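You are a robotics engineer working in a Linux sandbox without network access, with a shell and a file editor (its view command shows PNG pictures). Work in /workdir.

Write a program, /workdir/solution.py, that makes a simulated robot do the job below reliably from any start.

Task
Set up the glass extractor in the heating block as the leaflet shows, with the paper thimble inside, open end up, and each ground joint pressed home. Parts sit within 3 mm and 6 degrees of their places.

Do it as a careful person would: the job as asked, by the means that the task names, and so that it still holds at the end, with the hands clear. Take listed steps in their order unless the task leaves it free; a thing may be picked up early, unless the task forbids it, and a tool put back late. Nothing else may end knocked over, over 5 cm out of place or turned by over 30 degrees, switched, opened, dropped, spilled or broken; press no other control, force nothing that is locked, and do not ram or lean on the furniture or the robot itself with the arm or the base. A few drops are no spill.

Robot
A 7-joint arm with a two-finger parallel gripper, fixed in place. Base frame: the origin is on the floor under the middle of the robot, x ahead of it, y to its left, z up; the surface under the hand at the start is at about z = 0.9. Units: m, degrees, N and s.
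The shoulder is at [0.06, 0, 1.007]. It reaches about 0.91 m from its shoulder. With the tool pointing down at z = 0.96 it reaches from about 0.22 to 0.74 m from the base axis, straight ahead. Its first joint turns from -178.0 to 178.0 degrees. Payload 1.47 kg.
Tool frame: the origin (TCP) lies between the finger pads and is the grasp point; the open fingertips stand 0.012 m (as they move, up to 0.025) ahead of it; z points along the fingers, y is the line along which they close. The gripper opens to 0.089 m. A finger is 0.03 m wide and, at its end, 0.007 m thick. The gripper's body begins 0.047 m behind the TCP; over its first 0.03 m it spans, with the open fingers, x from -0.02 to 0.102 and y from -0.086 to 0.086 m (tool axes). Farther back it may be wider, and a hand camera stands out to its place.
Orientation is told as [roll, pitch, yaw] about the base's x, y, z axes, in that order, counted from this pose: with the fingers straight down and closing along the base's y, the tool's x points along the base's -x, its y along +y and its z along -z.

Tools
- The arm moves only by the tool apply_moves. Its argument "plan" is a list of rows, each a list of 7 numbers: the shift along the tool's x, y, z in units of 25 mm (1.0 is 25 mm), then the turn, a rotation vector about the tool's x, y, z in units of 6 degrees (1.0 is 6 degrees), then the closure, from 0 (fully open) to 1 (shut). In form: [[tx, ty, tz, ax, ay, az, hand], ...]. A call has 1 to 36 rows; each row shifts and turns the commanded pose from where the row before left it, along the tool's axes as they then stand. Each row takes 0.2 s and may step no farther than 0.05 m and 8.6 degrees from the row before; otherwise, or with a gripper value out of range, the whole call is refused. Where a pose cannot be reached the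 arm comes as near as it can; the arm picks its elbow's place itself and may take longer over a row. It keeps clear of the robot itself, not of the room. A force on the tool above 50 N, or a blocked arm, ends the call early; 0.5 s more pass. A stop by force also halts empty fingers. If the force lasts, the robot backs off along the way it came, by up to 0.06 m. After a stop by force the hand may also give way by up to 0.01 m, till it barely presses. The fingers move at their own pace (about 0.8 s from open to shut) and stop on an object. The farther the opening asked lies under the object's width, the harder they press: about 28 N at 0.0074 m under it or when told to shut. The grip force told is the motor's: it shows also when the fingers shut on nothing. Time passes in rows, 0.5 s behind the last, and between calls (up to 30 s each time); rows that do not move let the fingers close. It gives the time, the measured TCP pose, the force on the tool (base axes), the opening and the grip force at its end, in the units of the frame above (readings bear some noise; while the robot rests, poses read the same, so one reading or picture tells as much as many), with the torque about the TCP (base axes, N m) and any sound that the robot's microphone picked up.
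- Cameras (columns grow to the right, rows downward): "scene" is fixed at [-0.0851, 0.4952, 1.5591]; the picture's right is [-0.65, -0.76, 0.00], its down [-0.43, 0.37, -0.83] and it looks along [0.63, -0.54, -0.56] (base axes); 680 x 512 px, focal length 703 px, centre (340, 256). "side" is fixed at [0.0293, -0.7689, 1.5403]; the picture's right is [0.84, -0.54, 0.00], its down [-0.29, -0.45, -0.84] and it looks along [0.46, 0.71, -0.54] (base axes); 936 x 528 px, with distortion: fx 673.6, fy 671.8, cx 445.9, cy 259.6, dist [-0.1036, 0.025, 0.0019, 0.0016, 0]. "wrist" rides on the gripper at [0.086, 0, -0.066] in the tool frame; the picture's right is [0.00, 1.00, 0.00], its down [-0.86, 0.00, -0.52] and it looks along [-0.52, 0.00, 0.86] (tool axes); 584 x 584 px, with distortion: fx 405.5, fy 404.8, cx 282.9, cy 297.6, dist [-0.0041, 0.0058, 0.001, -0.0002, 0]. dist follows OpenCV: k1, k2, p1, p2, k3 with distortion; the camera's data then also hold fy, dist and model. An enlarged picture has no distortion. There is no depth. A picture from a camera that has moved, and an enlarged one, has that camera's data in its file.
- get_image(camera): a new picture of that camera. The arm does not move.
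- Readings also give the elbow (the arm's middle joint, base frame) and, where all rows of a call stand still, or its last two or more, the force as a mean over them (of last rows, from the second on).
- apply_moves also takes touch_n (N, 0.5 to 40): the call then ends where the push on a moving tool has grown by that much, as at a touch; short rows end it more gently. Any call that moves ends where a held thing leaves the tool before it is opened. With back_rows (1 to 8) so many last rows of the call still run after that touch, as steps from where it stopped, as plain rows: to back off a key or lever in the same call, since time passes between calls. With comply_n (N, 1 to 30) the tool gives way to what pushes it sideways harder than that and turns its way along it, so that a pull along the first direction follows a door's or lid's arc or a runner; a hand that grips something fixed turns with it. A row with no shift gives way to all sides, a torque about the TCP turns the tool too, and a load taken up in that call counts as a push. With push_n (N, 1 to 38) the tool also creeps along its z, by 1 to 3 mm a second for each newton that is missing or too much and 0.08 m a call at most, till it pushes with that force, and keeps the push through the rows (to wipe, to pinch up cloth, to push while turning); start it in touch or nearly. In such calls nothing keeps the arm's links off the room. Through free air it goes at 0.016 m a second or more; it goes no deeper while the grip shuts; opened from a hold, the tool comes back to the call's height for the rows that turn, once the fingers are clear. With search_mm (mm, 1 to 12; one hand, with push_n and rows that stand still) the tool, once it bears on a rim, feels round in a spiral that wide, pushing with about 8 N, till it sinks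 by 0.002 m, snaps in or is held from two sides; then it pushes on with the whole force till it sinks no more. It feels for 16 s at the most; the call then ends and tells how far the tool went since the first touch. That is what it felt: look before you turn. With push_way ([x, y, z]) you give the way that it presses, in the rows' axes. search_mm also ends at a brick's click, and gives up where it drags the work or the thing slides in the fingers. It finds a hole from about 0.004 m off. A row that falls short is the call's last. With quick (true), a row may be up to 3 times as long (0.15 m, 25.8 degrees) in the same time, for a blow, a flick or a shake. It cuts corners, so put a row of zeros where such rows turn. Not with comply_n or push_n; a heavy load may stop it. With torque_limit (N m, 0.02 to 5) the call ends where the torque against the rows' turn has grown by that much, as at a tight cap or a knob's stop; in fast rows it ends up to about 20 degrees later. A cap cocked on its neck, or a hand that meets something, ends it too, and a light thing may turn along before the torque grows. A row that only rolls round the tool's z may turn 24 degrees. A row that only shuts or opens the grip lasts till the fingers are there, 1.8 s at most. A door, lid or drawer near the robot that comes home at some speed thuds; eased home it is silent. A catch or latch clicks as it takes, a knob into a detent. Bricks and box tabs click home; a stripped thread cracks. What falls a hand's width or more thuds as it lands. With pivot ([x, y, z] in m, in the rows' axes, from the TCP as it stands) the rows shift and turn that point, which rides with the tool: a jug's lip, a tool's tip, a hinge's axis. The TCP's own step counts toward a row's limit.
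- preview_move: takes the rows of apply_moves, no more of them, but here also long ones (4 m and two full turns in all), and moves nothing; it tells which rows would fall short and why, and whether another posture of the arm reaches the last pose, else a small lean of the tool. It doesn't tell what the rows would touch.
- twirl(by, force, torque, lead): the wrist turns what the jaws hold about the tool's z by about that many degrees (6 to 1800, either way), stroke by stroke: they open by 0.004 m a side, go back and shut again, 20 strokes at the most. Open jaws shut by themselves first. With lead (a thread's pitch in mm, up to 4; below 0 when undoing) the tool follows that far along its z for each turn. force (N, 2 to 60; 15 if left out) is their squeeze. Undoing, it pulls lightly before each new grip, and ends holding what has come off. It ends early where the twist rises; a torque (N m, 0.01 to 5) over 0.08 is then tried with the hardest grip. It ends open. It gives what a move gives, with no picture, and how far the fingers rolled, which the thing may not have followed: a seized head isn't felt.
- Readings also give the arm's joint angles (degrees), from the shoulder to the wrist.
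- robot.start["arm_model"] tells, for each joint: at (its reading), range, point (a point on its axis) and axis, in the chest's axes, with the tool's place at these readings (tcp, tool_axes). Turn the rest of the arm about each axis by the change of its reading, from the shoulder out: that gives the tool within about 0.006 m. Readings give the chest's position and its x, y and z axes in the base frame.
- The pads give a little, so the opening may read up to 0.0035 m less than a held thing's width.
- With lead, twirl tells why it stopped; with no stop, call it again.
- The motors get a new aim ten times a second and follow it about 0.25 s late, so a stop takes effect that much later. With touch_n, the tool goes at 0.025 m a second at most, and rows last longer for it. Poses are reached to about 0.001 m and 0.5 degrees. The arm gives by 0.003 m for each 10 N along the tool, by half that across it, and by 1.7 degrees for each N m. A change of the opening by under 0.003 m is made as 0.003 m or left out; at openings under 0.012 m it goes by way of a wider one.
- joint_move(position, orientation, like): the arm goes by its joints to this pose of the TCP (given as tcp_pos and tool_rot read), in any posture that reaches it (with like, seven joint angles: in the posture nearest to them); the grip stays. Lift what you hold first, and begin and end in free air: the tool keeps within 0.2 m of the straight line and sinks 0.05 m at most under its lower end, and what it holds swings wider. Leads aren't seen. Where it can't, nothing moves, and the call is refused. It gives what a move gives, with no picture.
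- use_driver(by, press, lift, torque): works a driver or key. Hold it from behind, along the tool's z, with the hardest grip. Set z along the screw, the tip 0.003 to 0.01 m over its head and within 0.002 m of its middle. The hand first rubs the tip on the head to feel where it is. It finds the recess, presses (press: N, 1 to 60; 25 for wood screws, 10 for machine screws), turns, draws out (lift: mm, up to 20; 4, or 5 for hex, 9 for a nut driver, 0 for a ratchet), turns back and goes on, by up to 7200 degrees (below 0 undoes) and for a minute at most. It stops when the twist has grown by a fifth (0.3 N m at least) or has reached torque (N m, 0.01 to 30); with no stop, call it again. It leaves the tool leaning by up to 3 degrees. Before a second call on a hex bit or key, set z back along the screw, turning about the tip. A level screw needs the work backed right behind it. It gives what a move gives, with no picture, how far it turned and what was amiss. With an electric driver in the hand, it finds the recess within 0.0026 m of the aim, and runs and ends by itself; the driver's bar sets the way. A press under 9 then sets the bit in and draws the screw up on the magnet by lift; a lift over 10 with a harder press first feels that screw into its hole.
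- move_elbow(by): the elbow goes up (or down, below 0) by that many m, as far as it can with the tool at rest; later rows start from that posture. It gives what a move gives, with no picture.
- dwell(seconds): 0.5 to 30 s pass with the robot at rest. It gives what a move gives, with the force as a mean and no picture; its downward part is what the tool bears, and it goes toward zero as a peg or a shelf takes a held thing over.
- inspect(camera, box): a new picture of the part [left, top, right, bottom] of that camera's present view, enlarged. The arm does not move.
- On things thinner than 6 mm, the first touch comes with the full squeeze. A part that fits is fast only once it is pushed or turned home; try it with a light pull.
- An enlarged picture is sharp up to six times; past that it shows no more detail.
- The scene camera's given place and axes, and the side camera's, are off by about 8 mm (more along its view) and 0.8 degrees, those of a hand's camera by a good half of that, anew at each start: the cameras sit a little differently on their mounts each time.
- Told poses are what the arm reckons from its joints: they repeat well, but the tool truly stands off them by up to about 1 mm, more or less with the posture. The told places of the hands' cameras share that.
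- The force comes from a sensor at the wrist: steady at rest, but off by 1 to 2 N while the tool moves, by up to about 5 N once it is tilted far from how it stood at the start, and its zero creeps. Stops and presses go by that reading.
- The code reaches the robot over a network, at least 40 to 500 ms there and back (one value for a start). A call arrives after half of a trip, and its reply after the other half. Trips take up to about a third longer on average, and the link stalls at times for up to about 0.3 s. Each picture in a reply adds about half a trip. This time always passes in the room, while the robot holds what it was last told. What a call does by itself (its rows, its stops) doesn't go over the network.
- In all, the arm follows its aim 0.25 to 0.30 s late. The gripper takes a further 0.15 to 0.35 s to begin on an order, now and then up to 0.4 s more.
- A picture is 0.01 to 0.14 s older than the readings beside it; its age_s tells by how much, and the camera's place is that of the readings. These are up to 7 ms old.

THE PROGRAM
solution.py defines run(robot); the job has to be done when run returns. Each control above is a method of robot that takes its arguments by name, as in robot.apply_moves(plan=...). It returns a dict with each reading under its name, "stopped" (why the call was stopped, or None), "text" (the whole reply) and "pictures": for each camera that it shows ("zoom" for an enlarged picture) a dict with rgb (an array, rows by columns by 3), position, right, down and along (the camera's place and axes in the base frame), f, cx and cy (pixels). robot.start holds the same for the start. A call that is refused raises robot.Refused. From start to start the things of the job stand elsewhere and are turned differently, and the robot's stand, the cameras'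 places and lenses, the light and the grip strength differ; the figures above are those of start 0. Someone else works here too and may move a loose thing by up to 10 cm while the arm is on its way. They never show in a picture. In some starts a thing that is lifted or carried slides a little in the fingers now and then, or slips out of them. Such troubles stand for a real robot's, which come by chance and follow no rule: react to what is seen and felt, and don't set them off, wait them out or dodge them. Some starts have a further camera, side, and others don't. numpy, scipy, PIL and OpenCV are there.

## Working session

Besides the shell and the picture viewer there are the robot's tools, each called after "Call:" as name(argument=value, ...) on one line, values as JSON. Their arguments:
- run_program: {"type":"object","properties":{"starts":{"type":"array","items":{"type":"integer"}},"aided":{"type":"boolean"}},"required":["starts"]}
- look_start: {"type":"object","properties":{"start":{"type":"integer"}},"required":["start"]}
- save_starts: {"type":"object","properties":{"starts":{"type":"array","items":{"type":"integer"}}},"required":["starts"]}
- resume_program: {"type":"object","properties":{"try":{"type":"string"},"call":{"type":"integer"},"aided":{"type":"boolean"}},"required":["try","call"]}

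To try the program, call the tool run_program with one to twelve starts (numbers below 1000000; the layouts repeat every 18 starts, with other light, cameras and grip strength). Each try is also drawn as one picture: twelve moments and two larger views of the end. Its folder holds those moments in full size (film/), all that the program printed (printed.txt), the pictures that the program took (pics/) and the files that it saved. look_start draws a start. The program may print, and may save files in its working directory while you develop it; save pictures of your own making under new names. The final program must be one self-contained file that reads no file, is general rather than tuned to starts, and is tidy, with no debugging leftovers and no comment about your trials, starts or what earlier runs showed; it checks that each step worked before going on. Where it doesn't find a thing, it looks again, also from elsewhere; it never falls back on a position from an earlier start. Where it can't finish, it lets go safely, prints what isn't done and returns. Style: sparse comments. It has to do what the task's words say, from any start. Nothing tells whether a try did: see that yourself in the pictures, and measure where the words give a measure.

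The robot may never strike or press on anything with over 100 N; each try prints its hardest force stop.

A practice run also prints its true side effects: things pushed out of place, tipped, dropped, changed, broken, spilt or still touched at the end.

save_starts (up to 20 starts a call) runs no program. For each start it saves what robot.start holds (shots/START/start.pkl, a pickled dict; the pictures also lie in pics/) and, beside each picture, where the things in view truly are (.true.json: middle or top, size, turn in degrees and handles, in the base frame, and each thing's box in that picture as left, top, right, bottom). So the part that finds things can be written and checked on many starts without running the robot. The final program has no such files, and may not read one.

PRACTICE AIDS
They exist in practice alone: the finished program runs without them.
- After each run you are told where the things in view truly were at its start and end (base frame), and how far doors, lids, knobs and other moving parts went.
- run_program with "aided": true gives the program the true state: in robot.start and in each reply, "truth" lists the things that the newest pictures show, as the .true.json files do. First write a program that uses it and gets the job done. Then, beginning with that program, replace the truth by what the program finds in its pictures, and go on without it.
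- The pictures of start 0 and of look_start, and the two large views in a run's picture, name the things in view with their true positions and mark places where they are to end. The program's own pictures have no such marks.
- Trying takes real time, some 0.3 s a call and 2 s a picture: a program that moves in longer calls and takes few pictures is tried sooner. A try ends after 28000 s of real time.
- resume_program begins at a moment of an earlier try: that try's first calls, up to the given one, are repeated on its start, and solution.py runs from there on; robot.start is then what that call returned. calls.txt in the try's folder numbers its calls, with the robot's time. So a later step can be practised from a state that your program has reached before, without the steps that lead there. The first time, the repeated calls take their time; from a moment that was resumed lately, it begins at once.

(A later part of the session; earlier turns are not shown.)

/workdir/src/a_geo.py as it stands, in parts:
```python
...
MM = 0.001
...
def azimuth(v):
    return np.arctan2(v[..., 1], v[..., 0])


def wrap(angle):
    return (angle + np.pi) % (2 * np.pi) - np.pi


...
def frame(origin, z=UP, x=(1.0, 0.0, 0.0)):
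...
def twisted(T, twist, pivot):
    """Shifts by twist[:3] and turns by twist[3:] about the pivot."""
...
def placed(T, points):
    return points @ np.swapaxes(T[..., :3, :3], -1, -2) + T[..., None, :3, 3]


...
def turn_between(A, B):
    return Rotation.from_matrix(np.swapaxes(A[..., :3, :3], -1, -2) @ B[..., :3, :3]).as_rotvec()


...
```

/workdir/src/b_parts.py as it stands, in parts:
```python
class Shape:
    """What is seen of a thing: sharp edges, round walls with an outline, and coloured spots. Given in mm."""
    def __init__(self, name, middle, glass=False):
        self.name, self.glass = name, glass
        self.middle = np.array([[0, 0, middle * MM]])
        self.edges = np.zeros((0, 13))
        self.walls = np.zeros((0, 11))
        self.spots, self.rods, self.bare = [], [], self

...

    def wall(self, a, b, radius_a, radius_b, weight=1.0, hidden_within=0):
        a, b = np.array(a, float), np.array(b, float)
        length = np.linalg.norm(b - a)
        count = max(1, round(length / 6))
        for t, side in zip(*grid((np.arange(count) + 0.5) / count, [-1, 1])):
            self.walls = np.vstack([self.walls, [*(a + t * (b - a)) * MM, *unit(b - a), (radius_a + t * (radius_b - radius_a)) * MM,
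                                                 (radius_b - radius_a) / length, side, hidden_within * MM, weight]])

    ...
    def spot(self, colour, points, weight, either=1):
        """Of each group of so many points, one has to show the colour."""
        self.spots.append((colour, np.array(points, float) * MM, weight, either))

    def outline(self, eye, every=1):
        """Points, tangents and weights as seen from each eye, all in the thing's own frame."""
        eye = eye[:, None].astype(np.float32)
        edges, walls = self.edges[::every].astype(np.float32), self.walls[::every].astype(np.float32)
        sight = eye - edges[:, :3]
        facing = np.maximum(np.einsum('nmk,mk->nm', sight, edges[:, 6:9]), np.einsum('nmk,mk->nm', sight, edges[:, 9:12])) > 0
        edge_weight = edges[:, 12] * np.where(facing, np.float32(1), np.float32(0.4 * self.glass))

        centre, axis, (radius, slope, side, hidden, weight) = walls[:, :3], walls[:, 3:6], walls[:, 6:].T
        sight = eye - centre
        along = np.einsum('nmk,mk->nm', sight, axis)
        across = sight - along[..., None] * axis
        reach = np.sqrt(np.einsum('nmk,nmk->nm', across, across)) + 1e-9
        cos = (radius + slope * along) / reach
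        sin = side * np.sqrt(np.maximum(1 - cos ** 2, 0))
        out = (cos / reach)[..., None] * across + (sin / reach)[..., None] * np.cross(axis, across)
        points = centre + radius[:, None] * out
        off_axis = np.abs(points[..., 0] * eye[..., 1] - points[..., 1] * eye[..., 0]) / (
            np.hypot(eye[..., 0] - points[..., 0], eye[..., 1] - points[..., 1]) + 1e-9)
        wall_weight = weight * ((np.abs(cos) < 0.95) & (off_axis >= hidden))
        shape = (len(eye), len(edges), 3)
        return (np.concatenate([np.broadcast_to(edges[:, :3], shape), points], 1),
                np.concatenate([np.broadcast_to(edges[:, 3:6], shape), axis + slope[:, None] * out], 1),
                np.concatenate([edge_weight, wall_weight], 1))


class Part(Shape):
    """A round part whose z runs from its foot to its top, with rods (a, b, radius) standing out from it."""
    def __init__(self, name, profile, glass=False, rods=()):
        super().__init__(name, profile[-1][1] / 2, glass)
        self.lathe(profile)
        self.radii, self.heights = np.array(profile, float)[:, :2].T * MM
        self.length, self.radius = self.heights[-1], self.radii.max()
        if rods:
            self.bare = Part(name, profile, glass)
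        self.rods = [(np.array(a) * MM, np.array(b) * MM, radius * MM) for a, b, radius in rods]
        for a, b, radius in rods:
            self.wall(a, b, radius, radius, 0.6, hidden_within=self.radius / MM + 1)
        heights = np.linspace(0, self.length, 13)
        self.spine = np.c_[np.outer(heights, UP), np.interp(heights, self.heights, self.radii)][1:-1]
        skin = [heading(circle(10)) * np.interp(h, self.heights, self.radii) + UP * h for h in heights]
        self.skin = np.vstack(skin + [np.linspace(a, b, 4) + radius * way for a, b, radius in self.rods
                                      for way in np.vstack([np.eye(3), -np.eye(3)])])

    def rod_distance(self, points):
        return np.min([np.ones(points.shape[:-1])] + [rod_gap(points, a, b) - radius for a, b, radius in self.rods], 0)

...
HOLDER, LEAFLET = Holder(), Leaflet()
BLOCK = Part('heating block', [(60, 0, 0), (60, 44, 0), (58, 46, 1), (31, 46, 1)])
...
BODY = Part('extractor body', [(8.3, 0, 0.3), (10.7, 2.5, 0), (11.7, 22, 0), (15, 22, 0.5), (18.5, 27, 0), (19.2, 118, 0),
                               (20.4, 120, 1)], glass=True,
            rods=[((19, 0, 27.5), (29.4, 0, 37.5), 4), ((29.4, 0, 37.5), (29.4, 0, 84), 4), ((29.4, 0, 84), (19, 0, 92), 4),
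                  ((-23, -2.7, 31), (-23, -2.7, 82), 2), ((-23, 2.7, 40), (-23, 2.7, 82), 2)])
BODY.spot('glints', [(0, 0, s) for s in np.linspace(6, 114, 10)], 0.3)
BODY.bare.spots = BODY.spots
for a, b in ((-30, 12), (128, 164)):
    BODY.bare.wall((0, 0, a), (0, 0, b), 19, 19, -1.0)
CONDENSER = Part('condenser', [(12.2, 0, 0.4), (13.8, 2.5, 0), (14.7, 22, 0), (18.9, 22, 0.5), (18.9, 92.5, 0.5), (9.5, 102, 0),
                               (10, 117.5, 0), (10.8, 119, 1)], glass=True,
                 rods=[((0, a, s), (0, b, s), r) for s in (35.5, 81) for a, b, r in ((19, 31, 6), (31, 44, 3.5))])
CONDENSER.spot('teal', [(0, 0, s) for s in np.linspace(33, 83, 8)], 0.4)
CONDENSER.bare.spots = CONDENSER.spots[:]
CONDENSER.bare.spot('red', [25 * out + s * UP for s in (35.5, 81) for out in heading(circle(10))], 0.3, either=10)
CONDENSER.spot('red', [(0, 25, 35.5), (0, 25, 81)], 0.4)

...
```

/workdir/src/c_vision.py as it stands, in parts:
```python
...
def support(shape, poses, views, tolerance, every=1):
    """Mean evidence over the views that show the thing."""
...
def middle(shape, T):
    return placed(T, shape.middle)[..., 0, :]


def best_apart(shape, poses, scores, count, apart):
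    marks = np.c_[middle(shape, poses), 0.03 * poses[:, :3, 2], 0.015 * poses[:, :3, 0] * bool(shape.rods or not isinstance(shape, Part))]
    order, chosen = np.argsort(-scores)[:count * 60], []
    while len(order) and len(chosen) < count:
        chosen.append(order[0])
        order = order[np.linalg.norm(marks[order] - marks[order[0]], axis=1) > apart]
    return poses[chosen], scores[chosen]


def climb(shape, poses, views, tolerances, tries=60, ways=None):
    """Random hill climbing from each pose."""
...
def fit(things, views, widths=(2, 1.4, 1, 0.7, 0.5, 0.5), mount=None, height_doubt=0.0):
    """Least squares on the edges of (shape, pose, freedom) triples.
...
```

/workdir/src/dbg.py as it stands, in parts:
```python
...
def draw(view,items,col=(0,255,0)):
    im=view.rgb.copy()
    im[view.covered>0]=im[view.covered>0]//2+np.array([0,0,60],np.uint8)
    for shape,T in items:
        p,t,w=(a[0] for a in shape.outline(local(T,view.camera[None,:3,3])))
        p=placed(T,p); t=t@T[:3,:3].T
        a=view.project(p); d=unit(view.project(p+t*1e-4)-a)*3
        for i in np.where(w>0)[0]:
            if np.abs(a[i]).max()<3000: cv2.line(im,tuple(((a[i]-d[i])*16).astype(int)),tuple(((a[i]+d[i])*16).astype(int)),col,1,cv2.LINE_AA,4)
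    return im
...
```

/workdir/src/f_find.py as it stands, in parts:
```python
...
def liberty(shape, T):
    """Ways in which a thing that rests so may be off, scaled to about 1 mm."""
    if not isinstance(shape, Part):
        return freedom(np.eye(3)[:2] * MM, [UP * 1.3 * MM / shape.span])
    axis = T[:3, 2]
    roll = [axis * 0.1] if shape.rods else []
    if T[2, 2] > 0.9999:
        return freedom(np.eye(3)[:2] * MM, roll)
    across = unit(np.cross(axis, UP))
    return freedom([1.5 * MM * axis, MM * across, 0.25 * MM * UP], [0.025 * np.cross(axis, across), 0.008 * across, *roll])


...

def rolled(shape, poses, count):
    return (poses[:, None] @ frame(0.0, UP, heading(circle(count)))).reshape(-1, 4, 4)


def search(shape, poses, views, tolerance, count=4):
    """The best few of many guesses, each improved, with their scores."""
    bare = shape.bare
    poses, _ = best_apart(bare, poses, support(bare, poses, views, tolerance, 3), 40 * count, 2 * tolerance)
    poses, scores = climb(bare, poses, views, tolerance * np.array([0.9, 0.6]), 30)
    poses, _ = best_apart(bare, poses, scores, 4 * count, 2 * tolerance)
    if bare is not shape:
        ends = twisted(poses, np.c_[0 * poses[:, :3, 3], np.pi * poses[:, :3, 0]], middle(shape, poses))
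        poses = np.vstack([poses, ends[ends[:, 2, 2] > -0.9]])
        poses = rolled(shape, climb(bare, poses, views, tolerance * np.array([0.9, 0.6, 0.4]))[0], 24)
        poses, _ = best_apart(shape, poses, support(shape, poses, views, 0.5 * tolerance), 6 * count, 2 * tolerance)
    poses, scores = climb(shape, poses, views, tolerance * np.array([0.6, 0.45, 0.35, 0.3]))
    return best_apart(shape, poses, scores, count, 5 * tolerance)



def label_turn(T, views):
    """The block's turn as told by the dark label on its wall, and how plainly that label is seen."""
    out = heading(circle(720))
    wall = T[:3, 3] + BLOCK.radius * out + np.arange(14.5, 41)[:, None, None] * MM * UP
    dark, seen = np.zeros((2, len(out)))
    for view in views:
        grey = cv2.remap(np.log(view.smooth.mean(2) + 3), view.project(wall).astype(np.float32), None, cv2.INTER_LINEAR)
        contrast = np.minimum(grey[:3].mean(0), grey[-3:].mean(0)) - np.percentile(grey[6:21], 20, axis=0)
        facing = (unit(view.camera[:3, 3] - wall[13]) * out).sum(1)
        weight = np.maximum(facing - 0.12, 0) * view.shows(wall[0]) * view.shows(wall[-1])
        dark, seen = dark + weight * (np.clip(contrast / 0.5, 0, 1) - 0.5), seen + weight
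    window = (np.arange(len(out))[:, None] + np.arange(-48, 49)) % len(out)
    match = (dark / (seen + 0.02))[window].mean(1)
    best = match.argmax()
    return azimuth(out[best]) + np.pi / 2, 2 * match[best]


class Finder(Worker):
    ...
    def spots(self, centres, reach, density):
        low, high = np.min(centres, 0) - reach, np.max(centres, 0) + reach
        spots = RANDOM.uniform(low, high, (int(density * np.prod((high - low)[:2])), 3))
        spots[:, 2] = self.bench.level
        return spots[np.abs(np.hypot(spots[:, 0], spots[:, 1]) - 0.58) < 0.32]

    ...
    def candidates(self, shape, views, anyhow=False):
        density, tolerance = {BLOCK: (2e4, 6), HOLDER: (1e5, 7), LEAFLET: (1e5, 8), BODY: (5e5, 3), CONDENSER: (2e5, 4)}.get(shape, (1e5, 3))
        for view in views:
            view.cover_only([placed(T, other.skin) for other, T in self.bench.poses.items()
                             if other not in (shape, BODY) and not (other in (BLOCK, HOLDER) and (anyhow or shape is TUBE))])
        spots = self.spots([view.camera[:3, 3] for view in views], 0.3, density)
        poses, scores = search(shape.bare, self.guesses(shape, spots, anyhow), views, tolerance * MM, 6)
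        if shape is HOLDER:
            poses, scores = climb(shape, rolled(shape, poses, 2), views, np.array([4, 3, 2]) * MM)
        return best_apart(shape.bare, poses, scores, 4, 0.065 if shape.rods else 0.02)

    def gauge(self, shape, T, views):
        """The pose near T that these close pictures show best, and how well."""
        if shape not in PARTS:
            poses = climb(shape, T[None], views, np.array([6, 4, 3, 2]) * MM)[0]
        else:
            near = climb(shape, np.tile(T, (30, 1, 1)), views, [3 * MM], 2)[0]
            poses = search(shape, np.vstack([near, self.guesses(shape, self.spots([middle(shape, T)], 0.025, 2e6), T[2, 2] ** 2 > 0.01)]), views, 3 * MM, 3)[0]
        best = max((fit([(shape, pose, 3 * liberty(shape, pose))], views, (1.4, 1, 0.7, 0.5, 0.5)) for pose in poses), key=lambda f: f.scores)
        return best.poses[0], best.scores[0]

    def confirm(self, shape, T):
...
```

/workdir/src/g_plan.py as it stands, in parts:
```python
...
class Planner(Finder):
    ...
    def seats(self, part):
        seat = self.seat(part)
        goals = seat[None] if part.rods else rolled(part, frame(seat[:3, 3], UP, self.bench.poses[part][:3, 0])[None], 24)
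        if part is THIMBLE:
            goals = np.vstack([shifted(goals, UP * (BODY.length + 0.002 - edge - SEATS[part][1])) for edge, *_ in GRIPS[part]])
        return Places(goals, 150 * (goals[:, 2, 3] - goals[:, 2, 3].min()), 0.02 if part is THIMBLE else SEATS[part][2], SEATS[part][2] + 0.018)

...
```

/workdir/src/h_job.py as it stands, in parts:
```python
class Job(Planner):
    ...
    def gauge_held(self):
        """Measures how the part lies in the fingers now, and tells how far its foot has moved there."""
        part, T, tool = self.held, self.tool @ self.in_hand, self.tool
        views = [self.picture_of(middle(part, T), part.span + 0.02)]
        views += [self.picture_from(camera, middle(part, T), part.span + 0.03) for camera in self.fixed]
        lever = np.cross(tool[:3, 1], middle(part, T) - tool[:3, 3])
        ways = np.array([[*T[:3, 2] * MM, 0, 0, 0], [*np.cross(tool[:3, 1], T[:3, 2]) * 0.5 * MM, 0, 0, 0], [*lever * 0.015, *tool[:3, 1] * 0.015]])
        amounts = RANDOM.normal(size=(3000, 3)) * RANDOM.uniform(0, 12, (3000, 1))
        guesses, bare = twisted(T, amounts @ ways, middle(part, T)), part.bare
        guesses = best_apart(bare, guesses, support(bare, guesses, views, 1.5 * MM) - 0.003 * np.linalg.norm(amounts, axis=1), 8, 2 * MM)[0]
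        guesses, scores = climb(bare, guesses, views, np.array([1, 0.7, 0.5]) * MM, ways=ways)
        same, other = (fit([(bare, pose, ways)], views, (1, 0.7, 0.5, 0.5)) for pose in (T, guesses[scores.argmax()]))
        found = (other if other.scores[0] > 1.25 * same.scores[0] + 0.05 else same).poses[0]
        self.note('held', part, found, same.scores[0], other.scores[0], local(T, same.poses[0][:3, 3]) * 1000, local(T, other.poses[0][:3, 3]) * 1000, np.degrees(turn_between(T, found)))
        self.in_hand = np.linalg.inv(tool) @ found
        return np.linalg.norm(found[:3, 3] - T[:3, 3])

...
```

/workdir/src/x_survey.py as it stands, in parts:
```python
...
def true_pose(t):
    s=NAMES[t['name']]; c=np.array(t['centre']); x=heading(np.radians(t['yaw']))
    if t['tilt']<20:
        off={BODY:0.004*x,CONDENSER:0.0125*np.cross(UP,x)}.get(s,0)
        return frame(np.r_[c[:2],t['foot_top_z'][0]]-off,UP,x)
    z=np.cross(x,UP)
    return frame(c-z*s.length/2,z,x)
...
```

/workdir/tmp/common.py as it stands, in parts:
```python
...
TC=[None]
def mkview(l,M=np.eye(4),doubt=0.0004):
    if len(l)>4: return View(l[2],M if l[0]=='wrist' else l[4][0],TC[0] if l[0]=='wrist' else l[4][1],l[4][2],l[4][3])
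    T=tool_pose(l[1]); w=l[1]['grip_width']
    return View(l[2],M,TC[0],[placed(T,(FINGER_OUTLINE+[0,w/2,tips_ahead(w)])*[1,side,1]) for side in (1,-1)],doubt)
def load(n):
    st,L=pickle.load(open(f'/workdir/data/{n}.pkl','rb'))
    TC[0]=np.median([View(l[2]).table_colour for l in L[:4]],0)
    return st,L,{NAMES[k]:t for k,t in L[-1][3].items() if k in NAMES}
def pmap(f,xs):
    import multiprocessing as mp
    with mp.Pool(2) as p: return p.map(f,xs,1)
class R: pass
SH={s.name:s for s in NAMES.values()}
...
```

View /workdir/tmp/a.png

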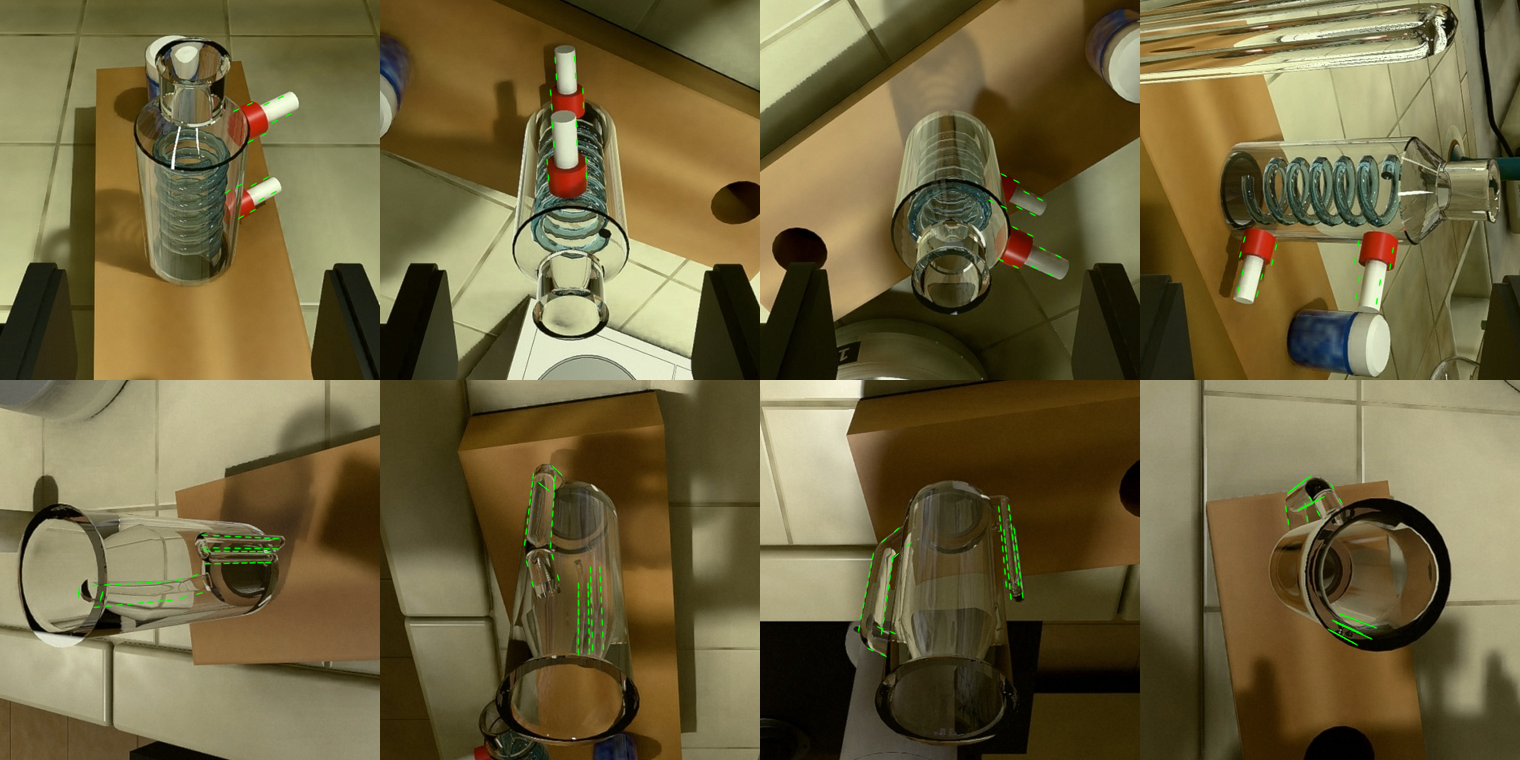

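```bash
cd /workdir; python3 - <<'EOF'
def sub(f,a,b):
    s=open(f).read(); assert a in s,(f,a); open(f,'w').write(s.replace(a,b))
sub('src/b_parts.py',"wall_weight = weight * ((np.abs(cos) < 0.95) & (off_axis >= hidden))","wall_weight = weight * ((np.abs(cos) < 0.95) & ((off_axis >= hidden) | ((points * eye)[..., :2].sum(-1) > 0)))")
sub('src/b_parts.py','''        if rods:
            self.bare = Part(name, profile, glass)
''','''        if rods:
            self.bare, self.arms = Part(name, profile, glass), Shape(name, profile[-1][1] / 2)
''')
sub('src/b_parts.py','''            self.wall(a, b, radius, radius, 0.6, hidden_within=self.radius / MM + 1)
''','''            self.arms.wall(a, b, radius, radius, hidden_within=self.radius / MM + 1, step=3)
''')
sub('src/b_parts.py','''                                      for way in np.vstack([np.eye(3), -np.eye(3)])])
''','''                                      for way in np.vstack([np.eye(3), -np.eye(3)])])
        if rods:
            self.arms.skin = self.skin
''')
sub('src/b_parts.py',"weight=1.0, hidden_within=0):","weight=1.0, hidden_within=0, step=6):")
sub('src/b_parts.py',"count = max(1, round(length / 6))","count = max(1, round(length / step))")
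sub('src/b_parts.py',"CONDENSER.spot('red',","CONDENSER.arms.spot('red',")
s=open('src/b_parts.py').read()
# the bare shape is now the part itself
s=s.replace("self.bare, self.arms = Part(name, profile, glass), Shape(name, profile[-1][1] / 2)","self.arms = Shape(name, profile[-1][1] / 2)")
s=s.replace("self.spots, self.rods, self.bare = [], [], self","self.spots, self.rods = [], []")
s=s.replace("BODY.bare.spots = BODY.spots\n","").replace("CONDENSER.bare.spots = CONDENSER.spots[:]\n","").replace("BODY.bare.","BODY.").replace("CONDENSER.bare.","CONDENSER.")
s=s.replace('''        if rods:
            self.arms = Shape(name, profile[-1][1] / 2)
''','''        self.arms = Shape(name, profile[-1][1] / 2)
''').replace('''        if rods:
            self.arms.skin = self.skin
''','''        self.arms.skin = self.skin
''')
open('src/b_parts.py','w').write(s)
sub('src/c_vision.py',"bool(shape.rods or not isinstance(shape, Part))","(not isinstance(shape, Part))")
s=open('src/f_find.py').read()
s=s.replace("    roll = [axis * 0.1] if shape.rods else []\n","").replace("np.eye(3)[:2] * MM, roll)","np.eye(3)[:2] * MM)").replace(", 0.008 * across, *roll])",", 0.008 * across])")
a=s.index("    bare = shape.bare"); b=s.index("def label_turn")
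s=s[:a]+'''    poses, _ = best_apart(shape, poses, support(shape, poses, views, tolerance, 3), 40 * count, 2 * tolerance)
    poses, scores = climb(shape, poses, views, tolerance * np.array([0.9, 0.6]), 30)
    poses, _ = best_apart(shape, poses, scores, 4 * count, 2 * tolerance)
    if shape.rods:
        ends = twisted(poses, np.c_[0 * poses[:, :3, 3], np.pi * poses[:, :3, 0]], middle(shape, poses))
        poses = climb(shape, np.vstack([poses, ends[ends[:, 2, 2] > -0.9]]), views, tolerance * np.array([0.9, 0.6]))[0]
    poses, scores = climb(shape, poses, views, tolerance * np.array([0.6, 0.45, 0.35, 0.3]))
    return best_apart(shape, poses, scores, count, 2 * tolerance)


def best_roll(part, T, views):
    """The pose turned about its axis so that the part's rods are where the pictures show them."""
    poses = rolled(T[None], 720)
    scores = support(part.arms, poses, views, 0.5 * MM)
    scores = sum(np.roll(scores, k) for k in range(-2, 3)) / 5
    return poses[scores.argmax()], scores.max()


'''+s[b:]
s=s.replace("def rolled(shape, poses, count)","def rolled(poses, count)").replace("rolled(shape, poses, 2)","rolled(poses, 2)").replace("shape.bare","shape")
s=s.replace('''        best = max((fit([(shape, pose, 3 * liberty(shape, pose))], views, (1.4, 1, 0.7, 0.5, 0.5)) for pose in poses), key=lambda f: f.scores)
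        return best.poses[0], best.scores[0]
''','''        results = []
        for pose in poses:
            (pose,), (score,), aligned, _ = fit([(shape, pose, 3 * liberty(shape, pose))], views, (1.4, 1, 0.7, 0.5, 0.5))
            pose, bonus = best_roll(shape, pose, aligned) if shape.rods else (pose, 0)
            results.append((score + 0.4 * bonus, pose, score))
        return max(results, key=lambda result: result[0])[1:]
''')
s=s.replace("views, 3 * MM, 3)[0]","views, 3 * MM, 4)[0]")
open('src/f_find.py','w').write(s)
sub('src/g_plan.py',"rolled(part, frame(","rolled(frame(")
s=open('src/h_job.py').read()
s=s.replace("guesses, bare = twisted(T, amounts @ ways, middle(part, T)), part.bare","guesses = twisted(T, amounts @ ways, middle(part, T))").replace("(bare,","(part,")
open('src/h_job.py','w').write(s)
sub('src/dbg.py',"    for shape,T in items:","    for shape,T in items+[(s.arms,T) for s,T in items if s.rods]:")
EOF
cat > tmp/t22.py <<'EOF'
exec(open('tmp/common.py').read())
D=pickle.load(open('data/yaw.pkl','rb')); cal=pickle.load(open('data/cal.pkl','rb')); fine=pickle.load(open('data/fine.pkl','rb'))
def one(d):
    run,i,name,T,M,tc,L,t=d; TC[0]=tc; s=SH[name]; vs=[mkview(l,M) for l in L]
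    f=fit([(s,T,3*liberty(s,T))],vs,(1.4,1,0.7,0.5,0.5)); P,sc=best_roll(s,f.poses[0],f.views)
    return '%s %.1f %.2f %.2f'%(name[:4],np.degrees(wrap(azimuth(P[:3,0])-np.radians(t['yaw']))),sc,f.scores[0])
print(' | '.join(pmap(one,D))); del D
def two(n):
    st,L,tr=load(n); r=R(); r.start=st; w=Job(r); P=cal[n][1]; w.bench.poses={k:(P[k.name] if k.name in P else true_pose(tr[k])) for k in (BLOCK,HOLDER,LEAFLET)}; txt='%2d'%n
    for s in (BODY,CONDENSER):
        t=time.time(); vs=[mkview(l,cal[n][0]) for l in L if l[0]==s.name]; F=fine[n][s.name]
        T,sc=w.gauge(s,twisted(F,np.r_[0.008,0.006,0,0,0,3.0],middle(s,F)),vs)
        c=placed(T,np.array([[0.004,0,0.06]] if s is BODY else [[0,0.0125,0.0595]]))[0]
        txt+=' | %.2f e%s ax%.0f roll%.0f'%(sc,((c-tr[s]['centre'])*1000).round(0).astype(int),np.degrees(np.arccos(min(1,T[:3,2]@F[:3,2]))),np.degrees(turn_between(F,T)[2]))
    return txt+' %.0fs'%(time.time()-t)
print('\n'.join(pmap(two,range(18))))
EOF
python3 tmp/t22.py
```

```text
extr 0.2 0.45 0.75 | extr 0.6 0.44 0.68 | extr -0.4 0.46 0.76 | extr 0.0 0.43 0.66 | cond 0.0 0.68 0.79 | cond 0.4 0.70 0.84 | extr -1.3 0.18 0.54 | extr -0.3 0.34 0.54 | extr -0.6 0.31 0.57 | extr 0.1 0.22 0.51 | extr 1.0 0.34 0.55 | extr -0.5 0.41 0.63 | extr 0.5 0.32 0.61 | cond -0.0 0.80 0.62 | cond -0.3 0.89 0.82
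 0 | 0.57 e[0 1 0] ax1 roll1 | 0.83 e[0 1 0] ax0 roll-3 2s
 1 | 0.62 e[-1  1 -1] ax0 roll-4 | 0.78 e[-3  4 -5] ax0 roll28 2s
 2 | 0.51 e[1 0 0] ax0 roll-1 | 0.67 e[2 1 0] ax0 roll-14 2s
 3 | 0.45 e[ 0 -1 -1] ax0 roll7 | 0.63 e[-1  2 -5] ax0 roll4 2s
 4 | 0.57 e[ 0 -1  0] ax0 roll3 | 0.85 e[ 0  0 -2] ax0 roll3 2s
 5 | 0.53 e[ 1 -1 -1] ax0 roll0 | 0.87 e[1 0 1] ax1 roll0 2s
 6 | 0.60 e[0 0 0] ax0 roll-2 | 0.56 e[1 0 0] ax1 roll1 2s
 7 | 0.54 e[0 0 0] ax0 roll2 | 0.78 e[ 0  1 -1] ax0 roll16 2s
 8 | 0.62 e[ 0  0 -1] ax0 roll3 | 0.84 e[ 0  0 -1] ax0 roll3 2s
 9 | 0.52 e[ 0 -1  0] ax0 roll76 | 0.76 e[ 0 -1  1] ax0 roll1 2s
10 | 0.43 e[ 1  0 -1] ax0 roll132 | 0.93 e[1 0 0] ax0 roll1 2s
11 | 0.51 e[ 1  1 -1] ax0 roll13 | 0.77 e[ 0  2 -4] ax0 roll23 2s
12 | 0.51 e[ 4 -1  1] ax3 roll5 | 0.75 e[2 0 1] ax1 roll6 2s
13 | 0.50 e[0 0 0] ax0 roll1 | 0.88 e[0 0 0] ax1 roll14 2s
14 | 0.53 e[-5 -1 -2] ax0 roll-116 | 0.68 e[0 0 0] ax1 roll-4 2s
15 | 0.62 e[-1 -1 -1] ax0 roll1 | 0.80 e[ 0 -1  0] ax0 roll2 2s
16 | 0.52 e[ 1  0 -1] ax0 roll2 | 0.84 e[1 0 0] ax0 roll1 2s
17 | 0.53 e[-1  0 -1] ax0 roll2 | 0.72 e[-1  2 -5] ax0 roll30 2s
```

```bash
cd /workdir && ls && wc -l src/*.py && cat dev.sh build.sh && df -h . | tail -1 && free -m
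```

```text
build.sh
data
dev.sh
lg.sh
log.txt
pics
runs
shots
show.sh
sm.py
solution.py
src
start0
tmp
  115 src/a_geo.py
  191 src/b_parts.py
   28 src/base.py
  226 src/c_vision.py
  169 src/d_arm.py
   16 src/dbg.py
  147 src/e_robot.py
   45 src/exp.py
  241 src/f_find.py
  120 src/g_plan.py
  176 src/h_job.py
   48 src/kin.py
   23 src/viz.py
   35 src/x_collect.py
   47 src/x_dev.py
   25 src/x_survey.py
 1652 total
cd /workdir; bash build.sh a_geo b_parts c_vision d_arm e_robot f_find g_plan h_job x_dev
cd /workdir/src; for f in "$@"; do cat $f.py; echo; done | cat -s | python3 -c "
import sys,re
s=sys.stdin.read()
s=re.sub(r'\n+(class |def )',r'\n\n\n\1',s)
s=re.sub(r'(\n    [^\n]*)\n\n([A-Z_]+(, [A-Z_]+)* = )',r'\1\n\n\n\2',s)
print(s.rstrip())" > ../solution.py
/dev/vda        252G  3.9G   78G   5% /
               total        used        free      shared  buff/cache   available
Mem:            3984         349        2996          13         863        3635
Swap:              0           0           0
```

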